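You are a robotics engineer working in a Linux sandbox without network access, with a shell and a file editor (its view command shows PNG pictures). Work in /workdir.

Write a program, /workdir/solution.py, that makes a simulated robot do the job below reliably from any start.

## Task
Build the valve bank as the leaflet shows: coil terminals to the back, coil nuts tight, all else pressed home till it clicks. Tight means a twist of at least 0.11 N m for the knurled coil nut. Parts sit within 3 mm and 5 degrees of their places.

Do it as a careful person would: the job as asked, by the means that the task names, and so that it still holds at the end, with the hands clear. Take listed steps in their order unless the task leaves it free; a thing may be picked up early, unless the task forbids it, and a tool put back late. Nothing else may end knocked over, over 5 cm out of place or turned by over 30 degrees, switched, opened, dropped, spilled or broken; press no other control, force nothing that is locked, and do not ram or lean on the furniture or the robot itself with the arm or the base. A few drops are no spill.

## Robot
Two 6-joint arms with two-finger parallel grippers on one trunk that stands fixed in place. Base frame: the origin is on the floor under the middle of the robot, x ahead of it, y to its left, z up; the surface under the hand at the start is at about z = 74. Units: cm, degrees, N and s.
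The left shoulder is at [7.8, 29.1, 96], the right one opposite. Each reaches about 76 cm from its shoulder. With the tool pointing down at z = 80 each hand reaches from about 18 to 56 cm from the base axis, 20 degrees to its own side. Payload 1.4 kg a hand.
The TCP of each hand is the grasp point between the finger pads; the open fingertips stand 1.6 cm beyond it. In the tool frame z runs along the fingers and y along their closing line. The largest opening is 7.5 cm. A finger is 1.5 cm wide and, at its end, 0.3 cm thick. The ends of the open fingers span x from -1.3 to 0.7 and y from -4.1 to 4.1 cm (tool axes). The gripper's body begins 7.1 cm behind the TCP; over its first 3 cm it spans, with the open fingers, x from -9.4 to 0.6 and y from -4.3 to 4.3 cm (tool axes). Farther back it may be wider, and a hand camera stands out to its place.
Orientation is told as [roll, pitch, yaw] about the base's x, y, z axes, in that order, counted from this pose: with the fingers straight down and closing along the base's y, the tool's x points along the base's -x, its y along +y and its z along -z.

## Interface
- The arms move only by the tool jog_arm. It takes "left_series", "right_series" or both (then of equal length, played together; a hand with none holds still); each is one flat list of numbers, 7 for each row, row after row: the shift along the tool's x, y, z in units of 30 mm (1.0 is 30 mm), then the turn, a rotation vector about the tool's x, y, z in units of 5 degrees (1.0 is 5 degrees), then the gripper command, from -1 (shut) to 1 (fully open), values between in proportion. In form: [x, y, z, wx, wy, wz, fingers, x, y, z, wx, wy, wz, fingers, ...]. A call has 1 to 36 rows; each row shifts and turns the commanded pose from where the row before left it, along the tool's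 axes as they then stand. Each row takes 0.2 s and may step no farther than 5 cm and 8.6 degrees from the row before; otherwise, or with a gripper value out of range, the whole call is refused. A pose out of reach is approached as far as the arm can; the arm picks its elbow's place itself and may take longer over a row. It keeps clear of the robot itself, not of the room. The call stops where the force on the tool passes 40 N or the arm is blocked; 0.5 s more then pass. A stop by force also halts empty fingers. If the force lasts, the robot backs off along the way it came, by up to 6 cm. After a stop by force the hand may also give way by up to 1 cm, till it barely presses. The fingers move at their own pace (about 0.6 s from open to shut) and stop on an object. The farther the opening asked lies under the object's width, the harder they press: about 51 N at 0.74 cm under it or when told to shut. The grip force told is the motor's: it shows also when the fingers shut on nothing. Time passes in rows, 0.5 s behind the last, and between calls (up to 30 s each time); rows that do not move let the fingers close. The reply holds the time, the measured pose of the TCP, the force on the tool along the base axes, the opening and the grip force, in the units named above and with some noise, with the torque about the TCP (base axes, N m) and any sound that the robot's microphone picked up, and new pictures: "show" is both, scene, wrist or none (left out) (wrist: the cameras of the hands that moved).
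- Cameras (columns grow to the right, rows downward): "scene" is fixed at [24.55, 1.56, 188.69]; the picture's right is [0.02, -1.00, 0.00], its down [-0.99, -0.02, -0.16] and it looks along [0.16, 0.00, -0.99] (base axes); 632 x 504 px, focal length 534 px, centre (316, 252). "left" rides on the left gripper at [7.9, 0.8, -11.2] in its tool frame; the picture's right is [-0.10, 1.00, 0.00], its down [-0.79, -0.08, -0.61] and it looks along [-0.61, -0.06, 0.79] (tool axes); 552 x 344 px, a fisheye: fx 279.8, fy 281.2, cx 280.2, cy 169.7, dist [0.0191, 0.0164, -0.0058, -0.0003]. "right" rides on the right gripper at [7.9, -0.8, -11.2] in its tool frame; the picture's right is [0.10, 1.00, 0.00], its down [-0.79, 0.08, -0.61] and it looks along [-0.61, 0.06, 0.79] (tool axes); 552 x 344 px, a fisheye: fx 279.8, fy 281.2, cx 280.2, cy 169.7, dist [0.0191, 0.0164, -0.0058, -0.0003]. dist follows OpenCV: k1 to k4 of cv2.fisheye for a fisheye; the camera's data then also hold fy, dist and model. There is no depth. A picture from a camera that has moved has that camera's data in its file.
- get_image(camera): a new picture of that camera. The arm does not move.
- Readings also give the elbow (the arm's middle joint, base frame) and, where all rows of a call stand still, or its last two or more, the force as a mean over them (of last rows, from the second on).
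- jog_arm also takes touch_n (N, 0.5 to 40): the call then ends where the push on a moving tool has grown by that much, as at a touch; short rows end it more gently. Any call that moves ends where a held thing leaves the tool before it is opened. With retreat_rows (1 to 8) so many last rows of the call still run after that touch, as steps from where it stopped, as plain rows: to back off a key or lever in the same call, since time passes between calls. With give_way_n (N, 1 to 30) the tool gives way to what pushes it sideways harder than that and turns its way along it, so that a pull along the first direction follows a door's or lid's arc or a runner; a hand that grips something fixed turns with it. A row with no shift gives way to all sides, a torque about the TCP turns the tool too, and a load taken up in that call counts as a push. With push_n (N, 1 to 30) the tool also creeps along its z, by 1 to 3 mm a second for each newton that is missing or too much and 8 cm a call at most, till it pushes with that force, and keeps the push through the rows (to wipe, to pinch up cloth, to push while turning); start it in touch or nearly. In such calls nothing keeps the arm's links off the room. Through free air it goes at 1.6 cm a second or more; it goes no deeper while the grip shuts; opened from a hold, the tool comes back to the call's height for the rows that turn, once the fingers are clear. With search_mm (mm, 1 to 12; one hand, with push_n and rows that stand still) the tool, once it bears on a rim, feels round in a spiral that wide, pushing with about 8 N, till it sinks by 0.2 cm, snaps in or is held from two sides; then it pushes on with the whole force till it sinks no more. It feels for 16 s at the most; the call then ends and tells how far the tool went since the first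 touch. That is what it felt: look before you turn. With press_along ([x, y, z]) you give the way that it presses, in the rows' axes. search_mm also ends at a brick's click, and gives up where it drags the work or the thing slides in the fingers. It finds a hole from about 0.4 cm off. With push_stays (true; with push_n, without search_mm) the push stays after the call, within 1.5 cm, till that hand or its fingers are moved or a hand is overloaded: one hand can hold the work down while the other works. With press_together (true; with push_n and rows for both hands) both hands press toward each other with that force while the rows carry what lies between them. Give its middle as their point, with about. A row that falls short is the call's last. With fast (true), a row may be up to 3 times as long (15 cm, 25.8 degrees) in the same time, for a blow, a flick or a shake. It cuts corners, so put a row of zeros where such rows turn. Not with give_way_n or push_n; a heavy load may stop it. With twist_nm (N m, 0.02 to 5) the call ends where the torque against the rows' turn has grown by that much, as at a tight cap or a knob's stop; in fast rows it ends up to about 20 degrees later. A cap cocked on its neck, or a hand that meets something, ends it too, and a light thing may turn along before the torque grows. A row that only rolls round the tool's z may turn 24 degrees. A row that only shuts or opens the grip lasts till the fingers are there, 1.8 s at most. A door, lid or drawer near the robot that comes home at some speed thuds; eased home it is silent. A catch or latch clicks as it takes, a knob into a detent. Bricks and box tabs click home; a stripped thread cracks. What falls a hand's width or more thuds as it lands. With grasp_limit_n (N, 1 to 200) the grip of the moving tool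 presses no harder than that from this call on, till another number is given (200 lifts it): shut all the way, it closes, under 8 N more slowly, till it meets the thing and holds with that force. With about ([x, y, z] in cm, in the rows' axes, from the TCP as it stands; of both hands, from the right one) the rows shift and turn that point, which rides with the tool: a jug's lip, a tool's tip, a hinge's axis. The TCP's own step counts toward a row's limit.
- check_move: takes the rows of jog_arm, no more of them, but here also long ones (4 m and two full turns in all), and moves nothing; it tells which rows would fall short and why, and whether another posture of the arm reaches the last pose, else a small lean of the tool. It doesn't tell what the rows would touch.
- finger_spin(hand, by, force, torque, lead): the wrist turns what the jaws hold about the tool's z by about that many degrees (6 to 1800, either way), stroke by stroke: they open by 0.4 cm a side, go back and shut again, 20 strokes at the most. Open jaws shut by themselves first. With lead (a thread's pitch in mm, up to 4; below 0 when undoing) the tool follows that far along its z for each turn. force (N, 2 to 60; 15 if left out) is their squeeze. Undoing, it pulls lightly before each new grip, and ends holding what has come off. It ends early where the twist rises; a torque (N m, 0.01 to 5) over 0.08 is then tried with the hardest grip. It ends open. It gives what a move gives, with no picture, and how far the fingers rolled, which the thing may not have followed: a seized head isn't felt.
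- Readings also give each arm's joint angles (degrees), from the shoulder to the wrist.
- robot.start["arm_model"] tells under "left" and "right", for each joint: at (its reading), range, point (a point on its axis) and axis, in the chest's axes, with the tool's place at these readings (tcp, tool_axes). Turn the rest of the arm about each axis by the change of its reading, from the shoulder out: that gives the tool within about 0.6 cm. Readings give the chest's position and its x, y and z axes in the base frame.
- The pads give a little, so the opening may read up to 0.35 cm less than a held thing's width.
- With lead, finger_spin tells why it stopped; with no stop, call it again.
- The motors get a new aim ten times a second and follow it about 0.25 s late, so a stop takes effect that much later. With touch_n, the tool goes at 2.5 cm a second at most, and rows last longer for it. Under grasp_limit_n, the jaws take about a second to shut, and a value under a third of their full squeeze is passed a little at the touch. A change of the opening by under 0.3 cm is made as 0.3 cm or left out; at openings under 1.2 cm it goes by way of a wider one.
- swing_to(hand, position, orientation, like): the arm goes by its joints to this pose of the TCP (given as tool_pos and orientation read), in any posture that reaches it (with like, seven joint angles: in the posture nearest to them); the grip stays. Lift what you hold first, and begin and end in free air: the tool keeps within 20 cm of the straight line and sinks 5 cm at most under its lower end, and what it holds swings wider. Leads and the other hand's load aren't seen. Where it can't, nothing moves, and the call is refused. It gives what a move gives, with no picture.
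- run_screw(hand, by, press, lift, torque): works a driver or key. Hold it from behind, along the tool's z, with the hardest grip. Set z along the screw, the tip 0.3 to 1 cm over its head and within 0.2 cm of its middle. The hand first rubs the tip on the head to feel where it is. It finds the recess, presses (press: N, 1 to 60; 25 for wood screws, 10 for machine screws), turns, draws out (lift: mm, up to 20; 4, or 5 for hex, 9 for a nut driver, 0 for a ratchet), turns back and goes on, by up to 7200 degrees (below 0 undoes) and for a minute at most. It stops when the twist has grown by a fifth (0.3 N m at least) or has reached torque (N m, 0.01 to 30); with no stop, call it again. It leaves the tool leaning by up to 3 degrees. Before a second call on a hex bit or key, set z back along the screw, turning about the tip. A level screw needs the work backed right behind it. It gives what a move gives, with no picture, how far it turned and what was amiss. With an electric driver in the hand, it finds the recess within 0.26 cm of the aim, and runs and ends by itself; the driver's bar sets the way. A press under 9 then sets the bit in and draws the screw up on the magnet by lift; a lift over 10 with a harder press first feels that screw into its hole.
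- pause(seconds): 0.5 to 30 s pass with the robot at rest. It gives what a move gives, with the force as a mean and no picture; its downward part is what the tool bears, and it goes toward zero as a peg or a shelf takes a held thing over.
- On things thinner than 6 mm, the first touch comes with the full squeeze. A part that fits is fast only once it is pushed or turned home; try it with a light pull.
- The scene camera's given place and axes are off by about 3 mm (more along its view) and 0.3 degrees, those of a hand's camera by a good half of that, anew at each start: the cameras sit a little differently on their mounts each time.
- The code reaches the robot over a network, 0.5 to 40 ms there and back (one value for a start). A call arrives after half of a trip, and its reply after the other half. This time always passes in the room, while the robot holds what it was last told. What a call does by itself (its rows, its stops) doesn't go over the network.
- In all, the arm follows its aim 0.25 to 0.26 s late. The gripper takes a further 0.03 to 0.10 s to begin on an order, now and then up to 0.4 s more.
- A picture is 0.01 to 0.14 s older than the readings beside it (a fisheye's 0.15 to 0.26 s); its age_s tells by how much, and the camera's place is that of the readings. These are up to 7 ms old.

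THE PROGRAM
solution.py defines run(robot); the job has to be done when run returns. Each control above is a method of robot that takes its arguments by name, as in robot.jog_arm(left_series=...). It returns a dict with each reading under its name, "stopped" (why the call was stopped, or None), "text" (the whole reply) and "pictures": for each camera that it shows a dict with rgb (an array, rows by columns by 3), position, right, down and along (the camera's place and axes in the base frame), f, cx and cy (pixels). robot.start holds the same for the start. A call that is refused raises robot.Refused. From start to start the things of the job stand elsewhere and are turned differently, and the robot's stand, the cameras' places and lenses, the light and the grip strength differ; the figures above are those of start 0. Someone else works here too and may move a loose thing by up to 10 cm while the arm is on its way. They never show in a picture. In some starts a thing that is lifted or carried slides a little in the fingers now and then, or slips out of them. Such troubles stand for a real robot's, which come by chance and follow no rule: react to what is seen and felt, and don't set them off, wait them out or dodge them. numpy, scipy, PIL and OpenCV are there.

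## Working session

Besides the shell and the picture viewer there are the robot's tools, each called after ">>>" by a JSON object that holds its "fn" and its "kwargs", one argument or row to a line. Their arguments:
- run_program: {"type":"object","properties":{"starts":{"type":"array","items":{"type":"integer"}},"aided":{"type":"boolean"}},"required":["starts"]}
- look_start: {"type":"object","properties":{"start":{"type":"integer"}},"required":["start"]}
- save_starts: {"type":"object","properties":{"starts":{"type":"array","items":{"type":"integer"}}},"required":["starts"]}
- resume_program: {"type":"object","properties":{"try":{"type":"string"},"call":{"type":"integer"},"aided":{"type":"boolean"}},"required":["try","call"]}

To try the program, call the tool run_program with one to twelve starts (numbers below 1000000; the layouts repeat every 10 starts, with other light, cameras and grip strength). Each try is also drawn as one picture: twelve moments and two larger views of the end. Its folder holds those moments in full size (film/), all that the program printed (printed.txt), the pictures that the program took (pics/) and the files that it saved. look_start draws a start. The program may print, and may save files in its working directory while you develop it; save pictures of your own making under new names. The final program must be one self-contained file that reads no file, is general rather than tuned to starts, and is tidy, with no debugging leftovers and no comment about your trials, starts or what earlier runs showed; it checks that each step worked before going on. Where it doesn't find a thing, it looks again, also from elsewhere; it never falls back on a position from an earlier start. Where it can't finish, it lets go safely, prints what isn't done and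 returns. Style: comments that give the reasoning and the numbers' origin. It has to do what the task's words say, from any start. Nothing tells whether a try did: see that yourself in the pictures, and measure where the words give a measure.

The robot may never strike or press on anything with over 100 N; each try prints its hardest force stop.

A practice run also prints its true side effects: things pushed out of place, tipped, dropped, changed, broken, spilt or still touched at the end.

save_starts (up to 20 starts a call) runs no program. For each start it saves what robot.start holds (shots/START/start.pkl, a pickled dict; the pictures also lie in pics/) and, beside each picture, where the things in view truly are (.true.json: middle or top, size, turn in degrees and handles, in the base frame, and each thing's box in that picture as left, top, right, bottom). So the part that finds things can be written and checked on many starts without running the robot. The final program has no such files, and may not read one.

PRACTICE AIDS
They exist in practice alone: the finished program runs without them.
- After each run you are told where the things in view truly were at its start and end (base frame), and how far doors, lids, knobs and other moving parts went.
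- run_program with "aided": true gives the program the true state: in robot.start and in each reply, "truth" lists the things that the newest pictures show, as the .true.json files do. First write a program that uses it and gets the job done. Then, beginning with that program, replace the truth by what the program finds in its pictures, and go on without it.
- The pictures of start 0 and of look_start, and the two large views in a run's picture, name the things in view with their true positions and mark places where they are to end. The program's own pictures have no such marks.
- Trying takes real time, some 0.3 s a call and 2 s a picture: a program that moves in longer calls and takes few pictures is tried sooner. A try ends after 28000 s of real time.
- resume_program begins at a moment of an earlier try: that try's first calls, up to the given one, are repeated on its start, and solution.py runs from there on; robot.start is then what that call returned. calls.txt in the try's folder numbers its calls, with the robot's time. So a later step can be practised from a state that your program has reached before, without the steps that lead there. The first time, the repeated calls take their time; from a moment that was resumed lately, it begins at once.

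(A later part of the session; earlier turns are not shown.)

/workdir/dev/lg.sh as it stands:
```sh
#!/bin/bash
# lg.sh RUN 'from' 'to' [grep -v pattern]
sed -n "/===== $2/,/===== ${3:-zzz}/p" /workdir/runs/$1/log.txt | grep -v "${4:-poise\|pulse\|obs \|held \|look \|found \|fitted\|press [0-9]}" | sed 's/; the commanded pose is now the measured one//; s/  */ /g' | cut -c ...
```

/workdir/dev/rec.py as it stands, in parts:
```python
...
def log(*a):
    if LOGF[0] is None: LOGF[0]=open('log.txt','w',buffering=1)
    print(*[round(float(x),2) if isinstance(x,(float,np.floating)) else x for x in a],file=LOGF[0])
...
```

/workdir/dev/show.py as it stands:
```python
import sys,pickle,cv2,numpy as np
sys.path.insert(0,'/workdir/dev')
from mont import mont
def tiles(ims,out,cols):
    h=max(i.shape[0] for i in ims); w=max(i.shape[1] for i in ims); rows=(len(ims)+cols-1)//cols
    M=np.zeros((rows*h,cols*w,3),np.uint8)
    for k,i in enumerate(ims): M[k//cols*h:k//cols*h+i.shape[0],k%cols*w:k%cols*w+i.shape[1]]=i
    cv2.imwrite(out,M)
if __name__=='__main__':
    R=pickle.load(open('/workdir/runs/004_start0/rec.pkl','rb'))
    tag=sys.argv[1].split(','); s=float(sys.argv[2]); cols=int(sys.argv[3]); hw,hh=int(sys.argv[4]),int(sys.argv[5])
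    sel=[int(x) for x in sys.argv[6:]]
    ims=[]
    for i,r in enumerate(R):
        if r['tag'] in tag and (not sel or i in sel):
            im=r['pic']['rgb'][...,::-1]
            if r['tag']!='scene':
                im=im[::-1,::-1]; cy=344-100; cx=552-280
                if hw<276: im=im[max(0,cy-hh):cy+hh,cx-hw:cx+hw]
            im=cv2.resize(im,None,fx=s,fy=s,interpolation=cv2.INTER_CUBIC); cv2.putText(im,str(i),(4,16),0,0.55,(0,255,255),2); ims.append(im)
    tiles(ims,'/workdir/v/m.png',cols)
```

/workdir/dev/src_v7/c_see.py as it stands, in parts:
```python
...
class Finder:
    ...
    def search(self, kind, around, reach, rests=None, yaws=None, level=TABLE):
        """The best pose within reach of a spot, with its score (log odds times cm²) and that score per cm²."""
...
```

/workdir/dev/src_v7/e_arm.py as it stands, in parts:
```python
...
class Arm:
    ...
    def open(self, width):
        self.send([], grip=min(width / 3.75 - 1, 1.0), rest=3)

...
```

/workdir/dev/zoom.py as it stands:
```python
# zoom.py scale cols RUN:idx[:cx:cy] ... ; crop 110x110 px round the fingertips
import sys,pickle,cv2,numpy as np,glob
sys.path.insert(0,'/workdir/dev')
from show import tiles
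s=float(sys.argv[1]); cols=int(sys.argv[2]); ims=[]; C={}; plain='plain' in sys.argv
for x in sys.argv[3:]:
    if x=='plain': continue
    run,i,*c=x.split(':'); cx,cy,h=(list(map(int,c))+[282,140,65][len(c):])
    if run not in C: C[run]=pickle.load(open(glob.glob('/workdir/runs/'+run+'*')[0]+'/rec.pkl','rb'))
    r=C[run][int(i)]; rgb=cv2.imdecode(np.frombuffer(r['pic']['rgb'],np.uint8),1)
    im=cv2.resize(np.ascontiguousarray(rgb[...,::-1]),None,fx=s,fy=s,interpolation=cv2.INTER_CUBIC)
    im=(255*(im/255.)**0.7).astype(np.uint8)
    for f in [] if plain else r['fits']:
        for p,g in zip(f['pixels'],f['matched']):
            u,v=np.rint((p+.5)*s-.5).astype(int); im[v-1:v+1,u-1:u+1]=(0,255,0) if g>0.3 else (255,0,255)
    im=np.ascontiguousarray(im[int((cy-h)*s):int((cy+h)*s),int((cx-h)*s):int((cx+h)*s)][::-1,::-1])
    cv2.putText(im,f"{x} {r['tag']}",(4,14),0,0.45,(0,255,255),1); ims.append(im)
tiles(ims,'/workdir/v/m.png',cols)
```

```bash
cd /workdir; W=175 dev/lg.sh 034_start17 'stopper in the yellow' 'stopper in the orange' 'rest \|poise\|pulse\|obs \|find\|found\|lower\|later\|touch' | head -75
```

```text
===== stopper in the yellow valve 1236.9 2596.3 1737
 pick stopper R [ 64.06 -42.85 74.63] lean 30.0 yaw -29.37 w 2.8 $ 0.45 37.39 False False
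 look 198 pick stopper 2605.3
 pick stopper R [ 63.89 -42.78 74.63] lean 30.0 yaw -18.92 w 2.8 $ 0.44 37.39 False False
 look 199 pick stopper 2609.4
 grasp stopper width 2.73 2.8 54.3 [ 0.08 0.04 0.27 1.03 -0.86 -0.65]
 look 200 pick stopper 2620.9
 held 0 0.0 0.59 96 [-0.07 0.02 -0.04 0.01 -0. -0. ]
 look 201 put 2630.9
 held 0 0.0 0.66 96 [ 0.01 0.02 0.16 0. 0.06 -0.06]
 pick stopper R [36.18 -6.93 74.63] lean 50.0 yaw -29.93 w 1.27 $ 2.48 11.5 True False
 look 202 pick stopper 2646.0
 pick stopper R [36.7 -6.71 74.63] lean 50.0 yaw -32.88 w 1.27 $ 2.48 11.5 True False
 look 203 pick stopper 2650.2
 grasp stopper width 1.16 1.27 54.5 [-0.04 -0.16 -0.08 0.73 0.59 0.03]
 look 204 pick stopper 2658.5
 held 0 0.0 0.58 33 [ 0.04 -0.04 -0.03 0. 0.01 0.01]
 look 205 insert stopper in the yellow valve 2672.4
 held 0 0.0 0.45 33 [ 0. 0. -0.04 -0. 0.01 0. ]
 held 0 0.6 0.87 25 [ 0.03 0.04 -0.73 -0. -0.01 0. ]
 look 206 insert stopper in the yellow valve 2679.0
 held 0 0.0 0.88 24 [ 0. 0. -0.05 -0. -0.01 0. ]
 look 207 insert stopper in the yellow valve 2684.2
 held 0 0.0 0.88 24 [ 0. 0. -0.03 -0. -0.01 -0. ]
 entry 2 [ 0.16 0.22 0.65 -0.01 -1.23 -0.02]
 press 4 [ 45.21 -18.41 79.19] [-1.1, 0.6, 6.2] 1.16 
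 press 8 [ 45.32 -18.47 79.15] [0.7, 1.3, 12.5] 1.16 
 press 12 [ 45.41 -18.51 79.15] [-0.4, 0.4, 14.4] 1.16 
 press 16 [ 45.46 -18.53 79.18] [0.1, 0.7, 18.8] 1.16 
 press 20 [ 45.45 -18.42 79.22] [-0.3, -1.8, 22.2] 1.16 
 press 120 [ 45.45 -18.4 79.17] [-0.5, 1.3, 24.1] 1.16 
 press 24 [ 45.41 -18.36 79.14] [0.1, -1.4, 27.8] 1.16 
 press 124 [ 45.38 -18.53 79.11] [-0.6, 1.1, 27.1] 1.16 
 look 208 insert stopper in the yellow valve 2701.4
 held 0 0.0 0.88 24 [ 0. -0. 0. -0. -0. -0.]
 pressed stopper in the yellow valve True False [ -0.45 -0.29 -0.05 -0.3 -1.52 -62.16]
 look 209 check stopper in the yellow valve 2705.8
 look 210 check stopper in the yellow valve 2714.1
 fitted stopper in the yellow valve 0.0 0.55 54 [-0.01 0.03 0. -1.5 -0.55 -0. ]
 fitted stopper in the yellow valve 0.4 0.67 54 [ 0. 0.06 0.64 -1.65 -0.07 0. ]
 fitted stopper in the yellow valve 0.8 0.73 57 [-0.02 0.06 0.8 -1.59 -0.5 -0. ]
 off stopper in the yellow valve [-0.02 0.06 0.8 -1.59 -0.5 -0. ] []
 tap right 0.0 lean 10.0 yaw -0.0
 look 211 tap 2719.6
 press 5 [ 45.71 -18.43 83.04] [-1.1, 0.5, 6.7] 0.0 
 press 10 [ 45.67 -18.39 83.04] [1.0, 0.0, 11.0] 0.0 
 press 15 [ 45.67 -18.37 83.04] [0.5, 0.1, 15.7] 0.0 
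 press 20 [ 45.63 -18.37 83. ] [1.1, 1.1, 22.0] 0.0 
 press 120 [ 47.97 -18.02 81.73] [3.1, 1.8, 15.6] 0.0 
 press 24 [ 47.75 -18.02 81.48] [-2.9, -0.3, 25.2] 0.0 
 press 124 [ 47.77 -18.05 81.49] [-1.4, 1.9, 25.3] 0.0 
 press 28 [ 47.66 -17.94 81.12] [1.6, 0.6, 28.2] 0.0 
 press 128 [ 47.68 -18.04 81.1 ] [0.4, 0.9, 27.8] 0.0 
 look 212 check stopper in the yellow valve 2749.2
 look 213 check stopper in the yellow valve 2755.0
 look 214 check stopper in the yellow valve 2760.3
 look 215 check stopper in the yellow valve 2768.3
 off stopper in the yellow valve None []
SNAG stopper in the yellow valve Snag('the part is not on its seat') ['attempt', '<lambda>', 'secure']
 look 216 survey
 look 217 check stopper in the yellow valve 2787.8
 look 218 check stopper in the yellow valve 2793.2
 look 219 check stopper in the yellow valve 2801.1
 off stopper in the yellow valve None []
 pick stopper R [ 63.97 -58.03 74.63] lean 40.0 yaw -44.76 w 2.8 $ 1.17 38.47 False False
 look 220 pick stopper 2810.2
 pick stopper R [ 63.86 -57.89 74.63] lean 40.0 yaw -43.19 w 2.8 $ 1.07 38.37 False False
 look 221 pick stopper 2814.2
 grasp stopper width 2.78 2.8 54.3 [ 0. 0.02 0.38 -0.1 -0.98 -0.39]
 look 222 pick stopper 2825.1
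 held 0 0.0 0.48 81 [-0.02 -0.01 -0.15 -0. 0. 0.01]
 look 223 put 2836.6
 held 0 0.0 0.23 92 [ 0.03 -0.01 0.36 0.01 -0.06 0.01]
 held 0 -0.5 0.61 82 [ 0.19 -0.05 0.9 0.12 1.04 -0.01]
 pick stopper R [36.37 -7.29 74.63] lean 50.0 yaw 89.52 w 1.27 $ 2.48 11.5 True False
```

```bash
cd /workdir; R=034_start17; python3 dev/zoom.py 3.4 4 $R:202 $R:203 $R:204 $R:205 $R:207 $R:208 $R:209 $R:210:282:150:80 plain; sed -n 1,120p src/g_plan.py
```

```text
# ---------------------------------------------------------------- grips
# Spots on a finger's inner face (tool x, z) that may meet a part, and a price for lying near the edge.
PADS = [(0.2, 1.25, 2.5), (-0.1, 1.1, 1.2), (-0.37, 1.14, 1.5), (-0.35, 0.9, 1.2), (-0.15, 0.6, 0.4), (-0.5, 0.1, 0.0)]
ROUND = np.arange(0.0, 360, 15)


class Grips:
    """The ways to hold a kind of part, as poses of the tool in the part's frame.

    Each family is a closing axis, a width, the points to grip, a price, and whether the part can be fitted so held.
    """

    def __init__(self, *families):
        rows = []
        for axis, width, points, price, fits in families:
            across = unit(np.cross(axis, EZ if abs(axis[2]) < 0.5 else EY))
            for sign, point, (x, z, edge) in itertools.product((1, -1), points, PADS):
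                frame = pose(np.column_stack([across, sign * axis, np.cross(across, sign * axis)]), point)
                rows += [(tool, point, width, price + edge, fits) for tool in frame @ spin(EY, np.arange(0.0, 360, 10)) @ shift(-x, 0, -z)]
        self.tools, self.points, self.widths, self.prices, self.fits = map(np.array, zip(*rows))


def stem_grips(width, heights, length):
    return Grips((EY, width, [(0, 0, z) for z in heights], 0, True), (EZ, length, [(0, 0, length / 2)], 7, False))


VALVE_GRIPS = Grips((EY, 2.2, [(-0.2, 0, 1.8)], 0, True), (EY, 2.2, [(-2.4, 0, 2.0), (2.4, 0, 2.0)], 5, False),
                    (EZ, BODY, [(-1.3, 0, 1.4)], 0, False), (EZ, BODY, [(-2.7, y, 1.4) for y in both(0.3)], 4, False),
                    (EX, 0.78, [(TUBE, 0, 4.3), (TUBE, 0, 5.0)], 1, False),
                    *[(axis, 0.78, [(TUBE, 0, 4.6)], 5, False) for axis in unit(np.array([(1, 1, 0), (1, -1, 0)]))])
GRIPS = {PLATE: Grips((EY, 2.2, [(0, 0, 1.1)], 0, True), (EY, 2.2, [(-2.4, 0, 1.1), (2.4, 0, 1.1)], 5, False),
                      (EZ, 1.78, [(x, 0, 0.9) for x in (-2.4, 0, 2.4)], 2, False)),
         COIL_KIND: Grips((EY, 2.14, [(0, 0, 1.6)], 0, True), (EZ, 2.52, [(0, 0, 1.3)], 2, False)),
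         NUT_KIND: Grips((EY, 2.05, [(0, 0, 0.65), (0, 0, 0.85)], 0, True), (EZ, NUT, [(0, 0, 0.6)], 2, False)),
         STOPPER: stem_grips(1.27, [2.05], 2.8), SILENCER: stem_grips(1.78, [3.1], 5.04),
         NIPPLE: stem_grips(1.74, [2.45], 5.02), GAUGE: Grips((EY, 3.9, [(0, 0, 3.25)], 0, True)),
         **dict.fromkeys(VALVES, VALVE_GRIPS)}


def hand_points():
    """Points round the fingers' rims (x, z, thickness), and on the gripper's body, its motor and the camera."""
    corners = np.array([(0.63, -5.1, 2.3), (0.63, -1.1, 0.67), (0.58, 1.6, 0.3), (-0.8, 1.6, 0.3),
                        (-2.52, -1.1, 0.67), (-4.87, -5.1, 2.3)])
    rim = np.vstack([np.linspace(a, b, int(norm(b - a) / 0.65) + 1, endpoint=False) for a, b in zip(corners, corners[1:])])

    def block(*spans):
        grid = np.stack(np.meshgrid(*[np.linspace(a, b, int((b - a) / 2.3) + 2) for a, b in spans]), axis=-1).reshape(-1, 3)
        return grid[np.isclose(grid[:, :, None], spans).any(axis=(1, 2))]

    camera = carry(shift(7.9, 0, -11.2) @ spin(EY, -37.7), block(both(1.15), both(2.4), (-2.4, 0.7)))
    return rim, np.vstack([block((-9.4, 0.8), both(4.6), (-10, -7.0)), block((-6, 0.6), both(4.3), (-7.0, -5.1)),
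                           block((-8.6, -0.2), both(4.2), (-21, -12)), block((2, 6.5), both(1.5), (-13, -11)), camera])


FINGER_RIM, HAND_BODY = hand_points()
SHUT_BODY = HAND_BODY * np.where((HAND_BODY[:, 2:] > -7) * EY, 2.4 / 4.3, 1)     # with the fingers' roots drawn in
WRIST_MOTOR = carry(spin(EZ, ROUND[::3]), [(3.0, 0, 9.0)])[:, 0]      # its end, in the fifth joint's frame


def finger_points(tools, widths, gaps, swept=True):
    """Points of both fingers, opened by a gap a side; if swept, also where they pass as they shut."""
    x, z, thick = FINGER_RIM.T
    gaps = np.broadcast_to(gaps, widths.shape)[:, None]
    inner = 0 * thick + (0.1 if swept else gaps) + 0 * gaps
    y = widths[:, None] / 2 + np.hstack([inner, (inner + gaps + thick) / 2, gaps + thick])
    y = np.hstack([y, -y])
    return carry(tools, np.stack([np.tile(x, 6) + 0 * y, y, np.tile(z, 6) + 0 * y], axis=-1))


def lowest_tip(tools):
    """Height of the fingers' lowest corner, for level closing lines."""
    return carry(tools, [(0.58, 0, 1.6), (-0.8, 0, 1.6)])[..., 2].min(axis=-1)


def headroom(heights, points):
    return (points[..., 2] - heights[cells(points)]).min(axis=-1)


class Space:
    """Prices for tool poses among some things; the hand comes and goes vertically, so a height map serves.

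    lift is how far above each pose the arm has to reach as well.
    """

    def __init__(self, things, support, lift=0.0):
        heights, self.lift = height_map(things), shift(0, 0, lift)
        # What is no higher than the part's support may be touched; the rest needs a margin from above too.
        self.near = [(widened(heights + 0.6 * m * (heights > support + 0.1), m), price) for m, price in ((0.2, 0), (0.4, 3), (0.8, 1))]
        self.far = [(widened(heights, m) + 0.8 * m, price) for m, price in ((0.8, 0), (1.4, 3), (2.4, 0.7))]

    def price(self, arm, tools, widths, gaps):
        q = arm.joints_for(np.array([tools, self.lift @ tools]))
        room, elbow = arm.room(q).min(axis=0), q[..., 2].min(axis=0)
        # Best are a slight lean toward the camera, which then sees the part well, and joints far from their ends.
        lean = np.degrees(np.arcsin(np.clip(-tools[:, 2, 0], -1, 1)))
        out = np.maximum(1 - room / 15, 0) ** 2 * 4 + ((lean - 10) / 30) ** 2
        # A nearly straight elbow magnifies the friction in the force reading, and under 40 degrees leaves less than 1 cm.
        out = np.where((room > 1) & (elbow > 28), out + np.maximum(60 - elbow, 0) ** 2 / 220 + 0.7 * np.maximum(40 - elbow, 0), np.inf)
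        live = np.flatnonzero(out < np.inf)
        for some in np.array_split(live, len(live) // 3000 + 1) if len(live) else []:
            body = np.hstack([carry(tools[some], HAND_BODY if widths.any() else SHUT_BODY), carry(arm.frames(q[0, some])[4], WRIST_MOTOR)])
            for maps, points in ((self.near, finger_points(tools[some], widths[some], gaps[some])), (self.far, body)):
                where = cells(points)
                for heights, price in maps:
                    out[some] += np.where((points[..., 2] < heights[where]).any(axis=1), price or np.inf, 0)
        return out


def underside(kind, place):
    return carry(place, kind.solid.points)[:, 2].min()


@functools.lru_cache(None)
def usable(kind, up):
    """The grips that come from above, close about level and miss the part, when this way of its frame is up.

    Each comes with a price, which is high if the fingers pass within 0.8 cm over the part.
    """
    grips, up, out = GRIPS[kind], unit(np.array(up, float)), []
```

View /workdir/v/m.png

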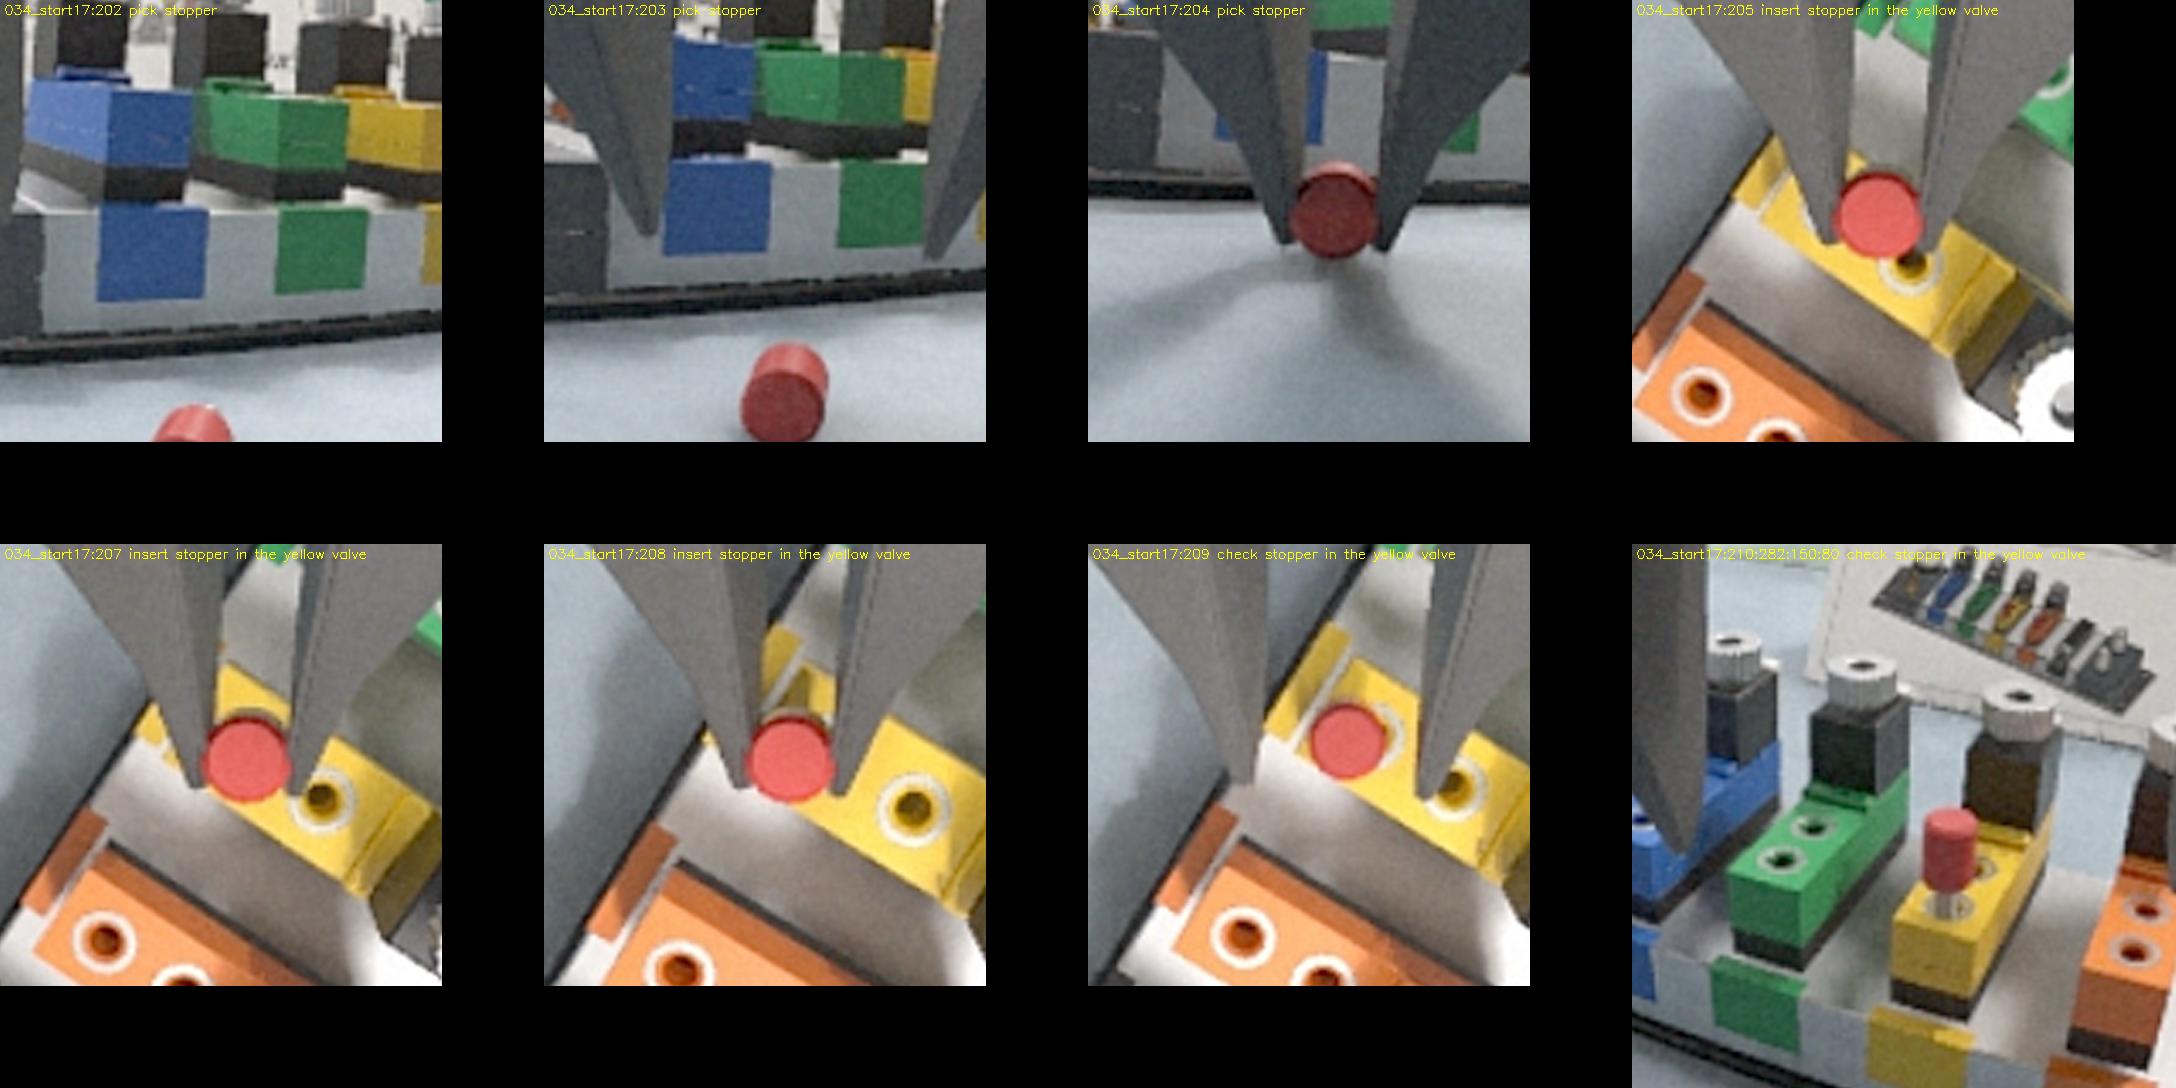

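```bash
cd /workdir; cat > dev/p1.py <<'EOF'
# per insertion of a kind: last pick, held changes, entry, first press, result
import sys,glob,re
word=sys.argv[1]
for run in sys.argv[2:]:
  for d in sorted(glob.glob('/workdir/runs/'+run+'*')):
    L=[re.sub(r'  +',' ',l.rstrip()) for l in open(d+'/log.txt')]
    picks=[];out=None;ins=False
    for l in L:
        if l.startswith(' pick '+word):
            m=re.search(r' ([LR]) \[(.*?)\] lean (\S+) yaw (\S+)',l); picks.append(m)
        elif l.startswith(' grasp '+word) and picks:
            m=picks[-1]; xy=lambda m:[float(v) for v in m[2].split()[:2]]
            same=[p for p in picks if sum((a-b)**2 for a,b in zip(xy(p),xy(m)))<4]
            out=f"{d.split('/')[-1][:3]}_{d.split('start')[1]:3} {m[1]}{float(m[3]):4.0f} yaw{float(m[4]):5.0f} seen-moved {[round(a-b,2) for a,b in zip(xy(m),xy(same[0]))]}"; picks=[]; last=None; ins=False; first=True
        elif out and l.startswith(' look'):
            if ins and last: out+=' h'+last
            last=None; ins='insert' in l
            if 'put' in l: out=None
        elif out and l.startswith(' held'):
            v=[float(x) for x in re.search(r'\[(.*)\]',l)[1].split()]; last=f'{v[2]:.2f}' if abs(v[2])>0.12 else None
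        elif out and l.startswith(' search'): out+=' S'
        elif out and l.startswith(' pressed'):
            v=[float(x) for x in re.search(r'\[(.*)\]',l)[1].split()]
            out+=f" | {'click' if 'True True' in l else 'in' if 'True False' in l else 'x'} {v[:3]}"
            if 'True' in l: print(out); out=None
        elif out and l.startswith('SNAG'): print(out,'SNAG'); out=None
EOF
python3 dev/p1.py stopper 034_ 029_ | cut -c1-220
```

```text
034_10  L  50 yaw  -91 seen-moved [0.03, -0.25] h-0.63 | click [0.07, -0.15, -0.57]
034_10  R  40 yaw  -59 seen-moved [0.1, 0.01] | click [-0.11, 0.29, -0.05]
034_12  R  50 yaw   90 seen-moved [-0.15, 0.15] | click [-0.1, -0.1, 0.61]
034_12  R  50 yaw   74 seen-moved [0.38, -0.25] h-0.79 | in [-0.4, -0.03, 0.18]
034_12  R  10 yaw   91 seen-moved [0.98, -0.64] SNAG
034_12  L  25 yaw  -88 seen-moved [0.02, 0.27] SNAG
034_12  R  10 yaw    2 seen-moved [-1.53, -0.62] SNAG
034_12  R -40 yaw  -92 seen-moved [1.31, 0.04] SNAG
034_12  R  30 yaw    0 seen-moved [-0.95, 1.22] SNAG
034_12  R  10 yaw    1 seen-moved [1.17, -0.37] SNAG
034_13  L  50 yaw  -90 seen-moved [0.06, -0.01] h-0.63 | in [-0.14, 0.16, 0.31]
034_13  R  50 yaw  -58 seen-moved [-0.08, -0.32] h-0.64 h0.62 | click [-0.1, 0.05, 0.28]
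034_16  R  50 yaw  -61 seen-moved [0.27, -0.03] | click [0.22, 0.03, -0.35]
034_16  R  50 yaw  106 seen-moved [0.11, 0.17] h-0.58 | in [-0.38, 0.06, 0.12]
034_17  R  50 yaw  -33 seen-moved [0.52, 0.22] h-0.73 | in [-0.45, -0.29, -0.05]
034_17  R  50 yaw   92 seen-moved [0.62, -0.02] h-1.03 | in [-0.62, -0.36, 0.02]
034_17  R  50 yaw  -45 seen-moved [0.25, -0.18] h-0.74 | in [-0.45, -0.11, 0.17]
034_17  R  50 yaw  -44 seen-moved [0.2, -0.27] h-0.81 | in [-0.43, -0.15, 0.04]
034_17  R  40 yaw   25 seen-moved [0.08, 0.03] h-0.42 | click [0.02, 0.5, -0.46]
034_17  R  40 yaw  -13 seen-moved [0.11, -0.03] | click [0.11, 0.13, -0.2]
034_28  R  40 yaw  -22 seen-moved [-0.03, -0.34] h0.50 S | x [0.23, -0.13, 1.62] h-0.88 h-0.30 h0.54 | click [-0.07, -0.2, 0.47]
034_28  R  40 yaw   -9 seen-moved [0.09, -0.38] | click [-0.05, 0.1, 0.27]
034_34  R  50 yaw   60 seen-moved [1.08, -0.57] h-0.62 | in [-0.27, -0.09, 0.29]
034_34  L  50 yaw  -75 seen-moved [-0.14, -0.53] h0.42 | in [-0.03, -0.07, 0.45]
034_49  R  50 yaw  -43 seen-moved [0.32, 0.12] h0.38 | click [0.14, 0.21, 0.28]
034_49  R  50 yaw   91 seen-moved [-0.1, -0.02] h-0.63 h0.65 | click [0.21, -0.03, 0.09]
029_10  L  50 yaw  -90 seen-moved [-0.12, -0.47] h-0.67 h0.58 | click [-0.15, -0.35, -0.01]
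029_10  R  40 yaw  -59 seen-moved [0.06, -0.15] | click [-0.23, 0.3, -0.09]
029_11  L  50 yaw -121 seen-moved [-0.02, -0.02] h-0.56 h0.56 S | in [-0.0, 0.08, 0.09]
029_11  R  40 yaw  -16 seen-moved [0.09, -0.04] h-0.26 | in [0.06, -0.01, -0.16]
029_12  R  50 yaw   90 seen-moved [-0.1, -0.23] | click [-0.1, -0.19, 0.36]
029_12  R  50 yaw   78 seen-moved [0.32, -0.13] h-0.62 | in [-0.31, 0.08, 0.23]
029_13  R  50 yaw  -57 seen-moved [0.06, -0.05] h-0.48 | click [0.02, -0.02, -0.33]
029_13  R  50 yaw  -59 seen-moved [0.08, -0.01] h-0.61 h0.69 | click [-0.01, 0.0, 0.42]
029_16  R  50 yaw   90 seen-moved [-0.16, 0.09] | click [0.13, 0.19, -0.55]
029_17  R  50 yaw  -30 seen-moved [0.45, 0.22] | click [0.27, 0.28, -0.3]
029_17  R  50 yaw   27 seen-moved [-0.45, -0.12] h-1.05 SNAG
029_18  R  40 yaw  -20 seen-moved [0.23, -0.61] | click [-0.06, -0.34, 0.51]
029_18  R  40 yaw  -10 seen-moved [0.26, -0.67] h0.20 | click [0.04, 0.08, 0.38]
029_19  R  50 yaw   56 seen-moved [-0.18, 0.11] | click [0.1, 0.3, 0.04]
029_19  R  50 yaw   90 seen-moved [0.03, -0.13] S | x [-0.1, 0.1, 1.09] S | x [-0.2, 0.11, 1.11] S | x [0.08, 0.04, 1.14] S | x [-0.2, 0.28, 1.22] S | x [0.2, -0.26, 1.17] SNAG
029_19  R  50 yaw   89 seen-moved [-0.04, -0.17] S | x [0.07, 0.11, 1.3] S | x [-0.06, 0.24, 1.23] S | x [0.09, 0.13, 1.27] S | x [-0.3, 0.32, 1.18] S | x [0.26, -0.01, 1.18] SNAG
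029_19  R  50 yaw  -60 seen-moved [0.01, -0.07] | click [0.11, 0.31, -0.06]
```

```bash
cd /workdir; sed -n 120,260p src/g_plan.py
```

```text
    grips, up, out = GRIPS[kind], unit(np.array(up, float)), []
    slant = np.abs(grips.tools[:, :3, 1] @ up)
    for g in np.flatnonzero((grips.tools[:, :3, 2] @ up < -0.3) & (slant < (0.3 if kind.round else 0.1))):
        points = np.vstack([finger_points(grips.tools[[g]], grips.widths[[g]], 0.25, False)[0], carry(grips.tools[g], HAND_BODY)])
        points = points[norm(np.cross(points - kind.solid.middle, up)) < kind.solid.radius]
        air = kind.solid.cast(points + 30 * up, np.tile(-up, (len(points), 1)))[0].min() - 30 if len(points) else np.inf
        if air > 0.3:
            out.append((g, 8 * (air < 0.8)))
    return out


class Options:
    """Every way for either arm to hold a part at any of some poses, with its price.

    skews lean the hand a little more, and tilt and turn it off the part's faces; the shutting fingers then right the part.
    """

    def __init__(self, arms, space, kind, places, gaps=(0.7,), skews=((0, 0, 0),)):
        grips, low, rows = GRIPS[kind], underside(kind, places[0]), []
        pairs = [(k, *way) for k, place in enumerate(places) for way in usable(kind, tuple(place[2, :3].round(2)))]
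        k, g, tight = np.array(pairs, int).reshape(-1, 3).T
        square, centre = places[k] @ grips.tools[g], carry(places[k], grips.points[g, None])[:, 0]
        for lean, tilt, yaw in skews:
            about = pose(turn(tilt * unit(np.cross(square[:, :3, 1], EZ)) + yaw * EZ) @ turn(-lean * square[:, :3, 1]), centre)
            tools = about @ shift(-centre) @ square
            some = np.flatnonzero(lowest_tip(tools) > low - 0.02)
            for (a, arm), gap_ in itertools.product(enumerate(arms), gaps):
                wide = np.full(len(some), gap_ + 0.02 * (abs(tilt) + abs(yaw)))
                price = space.price(arm, tools[some], grips.widths[g[some]], wide)
                price += 3 * (gap_ < 0.5) + 0.25 * (abs(tilt) + abs(yaw)) + 8 * np.abs(square[some, 2, 1]) + tight[some]
                rows += [(a, k[i], g[i], w, p, tools[i], bool(tilt or yaw)) for i, w, p in zip(some, wide, price) if p < np.inf]
        columns = list(zip(*rows)) or [()] * 7
        self.arm, self.place, self.grip = [np.array(c, int) for c in columns[:3]]
        self.gap, self.price, self.tool, self.skewed = [np.array(c) for c in columns[3:]]
        self.places, self.space, self.size = places, space, (len(arms), len(grips.tools))

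    def widest(self, arm, option, width):
        """The gap a side that leaves most room for error at no more risk; on its way down the hand drifts by up to 0.6 cm."""
        gaps = np.array([1.4, 1.05, self.gap[option]])
        return gaps[self.space.price(arm, self.tool[[option] * 3], np.full(3, width), gaps).argmin()]

    def by_grip(self, extra=0.0):
        """The lowest price for each arm and grip."""
        out = np.full(self.size, np.inf)
        np.minimum.at(out, (self.arm, self.grip), self.price + extra)
        return out

    def best(self, arm, grip, extra=0.0):
        return np.argmin(np.where((self.arm == arm) & (self.grip == grip), self.price + extra, np.inf))


def alike(kind, place):
    """The poses that a round part cannot be told apart in."""
    return place @ spin(EZ, ROUND if kind.round else ROUND[:1])


def swept(prices, count):
    """The worst price met from each of the ROUND places on through so many more, clockwise."""
    return np.max([np.roll(prices, k, axis=-1) for k in range(count + 1)], axis=0)


def pick_options(arms, others, thing, skewed=False):
    skews = list(itertools.product((0, 2.5, 5), (0, 13, -13), (0, 18, -18))) if skewed else [(0, 0, 0)]
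    space = Space(others, underside(thing.kind, thing.pose))
    return Options(arms, space, thing.kind, alike(thing.kind, thing.pose), (0.7, 0.35), skews)


def pick_price(arms, others, thing, skewed=False):
    picks = pick_options(arms, others, thing, skewed)
    return (picks.price + GRIPS[thing.kind].prices[picks.grip]).min(initial=np.inf)


class Plan:
    """The cheapest chain of grips from the bench to a part's seat, setting it down on the way where need be."""

    STEP = 14.0         # the price of one more setting down and picking up

    def __init__(self, bench, arms, thing, step):
        self.bench, self.arms, self.thing = bench, arms, thing
        self.others, self.grips = bench.things(thing), GRIPS[thing.kind]
        seats = alike(thing.kind, step.start)
        ends = Options(arms, Space(self.others, step.support, step.lift), thing.kind, seats, (0.6, 0.35))
        table = np.full(ends.size + (len(seats),), np.inf)
        # Fingertips that reach nearly down to the seat would take the push off the part.
        low = 8 * np.maximum(step.support + 0.5 - lowest_tip(ends.tool.reshape(-1, 4, 4)), 0)
        np.minimum.at(table, (ends.arm, ends.grip, ends.place), ends.price + low)
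        self.finish = swept(table, step.run).min(axis=-1) + np.where(self.grips.fits, 0, np.inf)
        self.rests, self.stops, self.onward, self.put = [], None, None, np.full(self.finish.shape, np.inf)

    def add_stops(self):
        """Prices setting the part down, at any free spot, yaw and way up, by what it then takes to finish."""
        kind, now = self.thing.kind, self.thing.pose
        rest = kind.rest_of(now)
        self.put[:] = np.inf
        self.rests = rests = sorted({0, rest}) if rest < kind.usual else range(len(kind.rests))
        places, states, risks = [], [], []
        for spot, k in itertools.product(self.bench.free_spots(self.thing, 10 if len(rests) < 3 else 5), rests):
            same = kind.round and abs(kind.rests[k][2, 2]) > 0.99
            states += list(len(places) + np.arange(len(ROUND)) * (not same))
            places += list(shift(spot) @ spin(EZ, ROUND) @ kind.rests[k])
            risks += [0.04 * norm(spot - now[:3, 3]) + 8 * (k >= kind.usual)] * len(ROUND)
        stops = self.stops = Options(self.arms, Space(self.others, TABLE), kind, np.array(places))
        state, risk = np.array(states)[stops.place], np.array(risks)[stops.place]
        for _ in range(4):
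            value = np.full(len(places), np.inf)
            rest_of_way = np.minimum(self.finish, self.put)[stops.arm, stops.grip]
            np.minimum.at(value, state, stops.price + self.grips.prices[stops.grip] + rest_of_way)
            self.onward = value[state] + risk + self.STEP
            self.put = stops.by_grip(self.onward)

    def choose(self, favour, aside, limit):
        """How to pick the part up where it lies now: the options, the best one's index, and whether it goes home.

        With aside it is to be set down in any case. Gives None where no hand can take it for the limit's price.
        """
        for stage in range(aside, 3):
            if stage == 1 and self.thing.kind.rest_of(self.thing.pose) not in self.rests:
                self.add_stops()
            if stage != 1 or aside:
                picks = pick_options(self.arms, self.others, self.thing, skewed=stage == 2)
            if not len(picks.price):
                continue
            home = np.where(picks.skewed | aside, np.inf, self.finish[picks.arm, picks.grip])
            total = picks.price + self.grips.prices[picks.grip] + np.minimum(home, self.put[picks.arm, picks.grip])
            total[picks.price > limit] = np.inf
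            best = np.argmin(total + favour(picks))
            if total[best] < self.STEP + 2 if stage == 0 else picks.price[best] < 9 and total[best] < np.inf:
                break
        if not len(picks.price) or total[best] == np.inf:
            return None
        self.total=total[best] #DEBUG
        return picks, best, home[best] <= self.put[picks.arm[best], picks.grip[best]]
```

```bash
cd /workdir; W=150 dev/lg.sh 034_start12 'stopper in the orange' 'back sil' 'rest \|poise\|pulse\|obs \|lower\|later\|press \|held \|fitted\|check\|found rack\|found sil\|found nip\|found gauge' | sed -n '14,75p'
```

```text
 pick stopper R [ 36.55 -25.88 74.63] lean 50.0 yaw 73.99 w 1.27 $ 2.48 10.8 True False
 look 217 pick stopper 2728.8
 touch True 0.12 -0.16
 grasp stopper width 1.15 1.27 55.9 [ 0.06 -0.02 0.24 -1.72 -0.76 0.6 ]
 look 218 pick stopper 2735.9
 look 219 insert stopper in the orange valve 2749.4
 look 220 insert stopper in the orange valve 2757.9
 entry 1 [ 0.21 0.04 0.71 1.74 -0.34 -0.27]
 look 221 insert stopper in the orange valve 2775.3
 pressed stopper in the orange valve True False [ -0.4 -0.03 0.18 5.36 2.07 101.45]
 off stopper in the orange valve [ 0.01 0.03 0.42 -0.88 0.43 -0. ] []
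 tap right 0.0 lean 10.0 yaw -0.0
 look 226 tap 2807.2
 off stopper in the orange valve [ 0.01 0.02 0.42 -0.8 0.42 -0. ] []
 tap right 0.0 lean 10.0 yaw 30.0
 look 231 tap 2861.5
 off stopper in the orange valve None []
SNAG stopper in the orange valve Snag('the part is not on its seat') ['attempt', '<lambda>', 'secure']
 look 236 survey
 off stopper in the orange valve None []
 look 240 survey
 look 241 hunt stopper 2968.8
 look 242 hunt stopper 2995.1
 look 243 hunt stopper 3016.0
 look 244 hunt stopper 3033.1
 look 245 hunt stopper 3048.9
 look 246 hunt stopper 3063.5
 look 247 hunt stopper 3076.9
 look 248 hunt stopper 3089.3
 look 249 hunt stopper 3105.0
 look 250 hunt stopper 3123.7
 look 251 hunt stopper 3140.2
 look 252 hunt stopper 3155.0
 look 253 hunt stopper 3169.5
 look 254 hunt stopper 3183.7
 look 255 confirm stopper 3187.5
 find stopper [0.55 0.37 0. ] 0
 look 256 confirm stopper 3192.9
 find stopper [ 0.18 -0.18 0. ] 0
 look 257 confirm stopper 3200.8
 find stopper [ 1.84 -0.18 0. ] 0
 confirm stopper [ 69.8 -34.39 74.63] False
 look 258 hunt stopper 3218.8
 look 259 hunt stopper 3236.7
 look 260 hunt stopper 3253.0
 look 261 hunt stopper 3267.6
 look 262 hunt stopper 3280.8
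 look 263 hunt stopper 3292.2
 look 264 hunt stopper 3297.8
 look 265 hunt stopper 3301.1
 look 266 hunt stopper 3304.5
 look 267 confirm stopper 3308.3
 find stopper [0.18 0.37 0. ] 0
 look 268 confirm stopper 3314.1
 look 269 confirm stopper 3322.2
 find stopper [0.18 1.84 0. ] 0
 confirm stopper [44.15 -9.28 80.93] True
== hunted stopper [44.15 -9.28 80.93] 0 0.41
== early stopper [44.15 -9.28 80.93]
 pick stopper R [44.15 -9.28 80.93] lean 10.0 yaw -18.81 w 1.27 $ 7.0 33.6 False False
 look 270 pick stopper 3328.1
 find stopper [ 1.47 -0.18 0. ] 0
```

```bash
cd /workdir; R=034_start12; python3 dev/zoom.py 2.4 5 $R:221:282:150:80 $R:223:282:170:80 $R:226:282:150:80 $R:228:282:170:80 $R:231:282:150:80 $R:232:282:150:80 $R:233:282:190:80 $R:267:282:190:80 $R:268:282:190:80 $R:270:282:170:80 plain;  W=150 dev/lg.sh 034_start12 'stopper in the orange' 'back sil' 'rest \|poise\|pulse\|obs \|lower\|later\|held \|found' | sed -n '/look 221/,/SNAG/p' | head -60
```

```text
 look 221 insert stopper in the orange valve 2775.3
 pressed stopper in the orange valve True False [ -0.4 -0.03 0.18 5.36 2.07 101.45]
 look 222 check stopper in the orange valve 2779.9
 look 223 check stopper in the orange valve 2788.4
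 look 224 check stopper in the orange valve 2793.9
 look 225 check stopper in the orange valve 2801.6
 fitted stopper in the orange valve 0.4 0.42 57 [ 0.01 0.03 0.42 -0.88 0.43 -0. ]
 off stopper in the orange valve [ 0.01 0.03 0.42 -0.88 0.43 -0. ] []
 tap right 0.0 lean 10.0 yaw -0.0
 look 226 tap 2807.2
 press 5 [ 44.94 -12.55 80.67] [0.7, 0.6, 1.7] 0.0 
 press 10 [ 44.94 -12.58 80.39] [1.3, -0.4, 10.9] 0.0 
 press 15 [ 45. -12.63 80.51] [-2.3, -0.9, 18.0] 0.0 
 press 20 [ 44.95 -12.55 80.59] [-0.4, 0.2, 24.8] 0.0 
 press 120 [ 44.99 -12.67 80.62] [-0.5, -0.5, 24.2] 0.0 
 press 24 [ 44.94 -12.73 80.62] [-1.3, -1.4, 27.1] 0.0 
 press 124 [ 44.88 -12.65 80.59] [-2.4, -0.3, 28.8] 0.0 
 press 28 [ 44.68 -12.86 80.19] [-1.5, -1.1, 31.0] 0.0 
 press 128 [ 44.61 -12.73 80.18] [-0.8, -1.4, 31.6] 0.0 
 look 227 check stopper in the orange valve 2836.2
 look 228 check stopper in the orange valve 2842.5
 look 229 check stopper in the orange valve 2847.9
 look 230 check stopper in the orange valve 2855.6
 fitted stopper in the orange valve 0.4 0.4 57 [ 0.01 0.02 0.42 -0.8 0.42 -0. ]
 off stopper in the orange valve [ 0.01 0.02 0.42 -0.8 0.42 -0. ] []
 tap right 0.0 lean 10.0 yaw 30.0
 look 231 tap 2861.5
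 press 5 [ 44.84 -12.65 80.68] [-1.1, -0.6, 1.0] 0.0 
 press 10 [ 44.84 -12.76 80.4 ] [1.0, 0.1, 12.5] 0.0 
 press 15 [ 44.85 -12.78 80.52] [-1.2, 0.1, 18.0] 0.0 
 press 20 [ 44.76 -12.71 80.56] [0.1, 0.4, 23.5] 0.0 
 press 120 [ 44.84 -12.74 80.6 ] [-0.2, -1.2, 24.8] 0.0 
 press 24 [ 44.68 -12.81 80.55] [-0.2, -0.3, 27.6] 0.0 
 press 124 [ 44.75 -12.74 80.6 ] [-1.9, -0.7, 27.4] 0.0 
 press 28 [ 44.5 -12.89 80.18] [0.1, -1.4, 29.6] 0.0 
 press 128 [ 44.48 -12.88 80.18] [-0.2, -0.9, 30.6] 0.0 
 look 232 check stopper in the orange valve 2889.4
 look 233 check stopper in the orange valve 2896.1
 look 234 check stopper in the orange valve 2901.6
 look 235 check stopper in the orange valve 2909.2
 off stopper in the orange valve None []
SNAG stopper in the orange valve Snag('the part is not on its seat') ['attempt', '<lambda>', 'secure']
```

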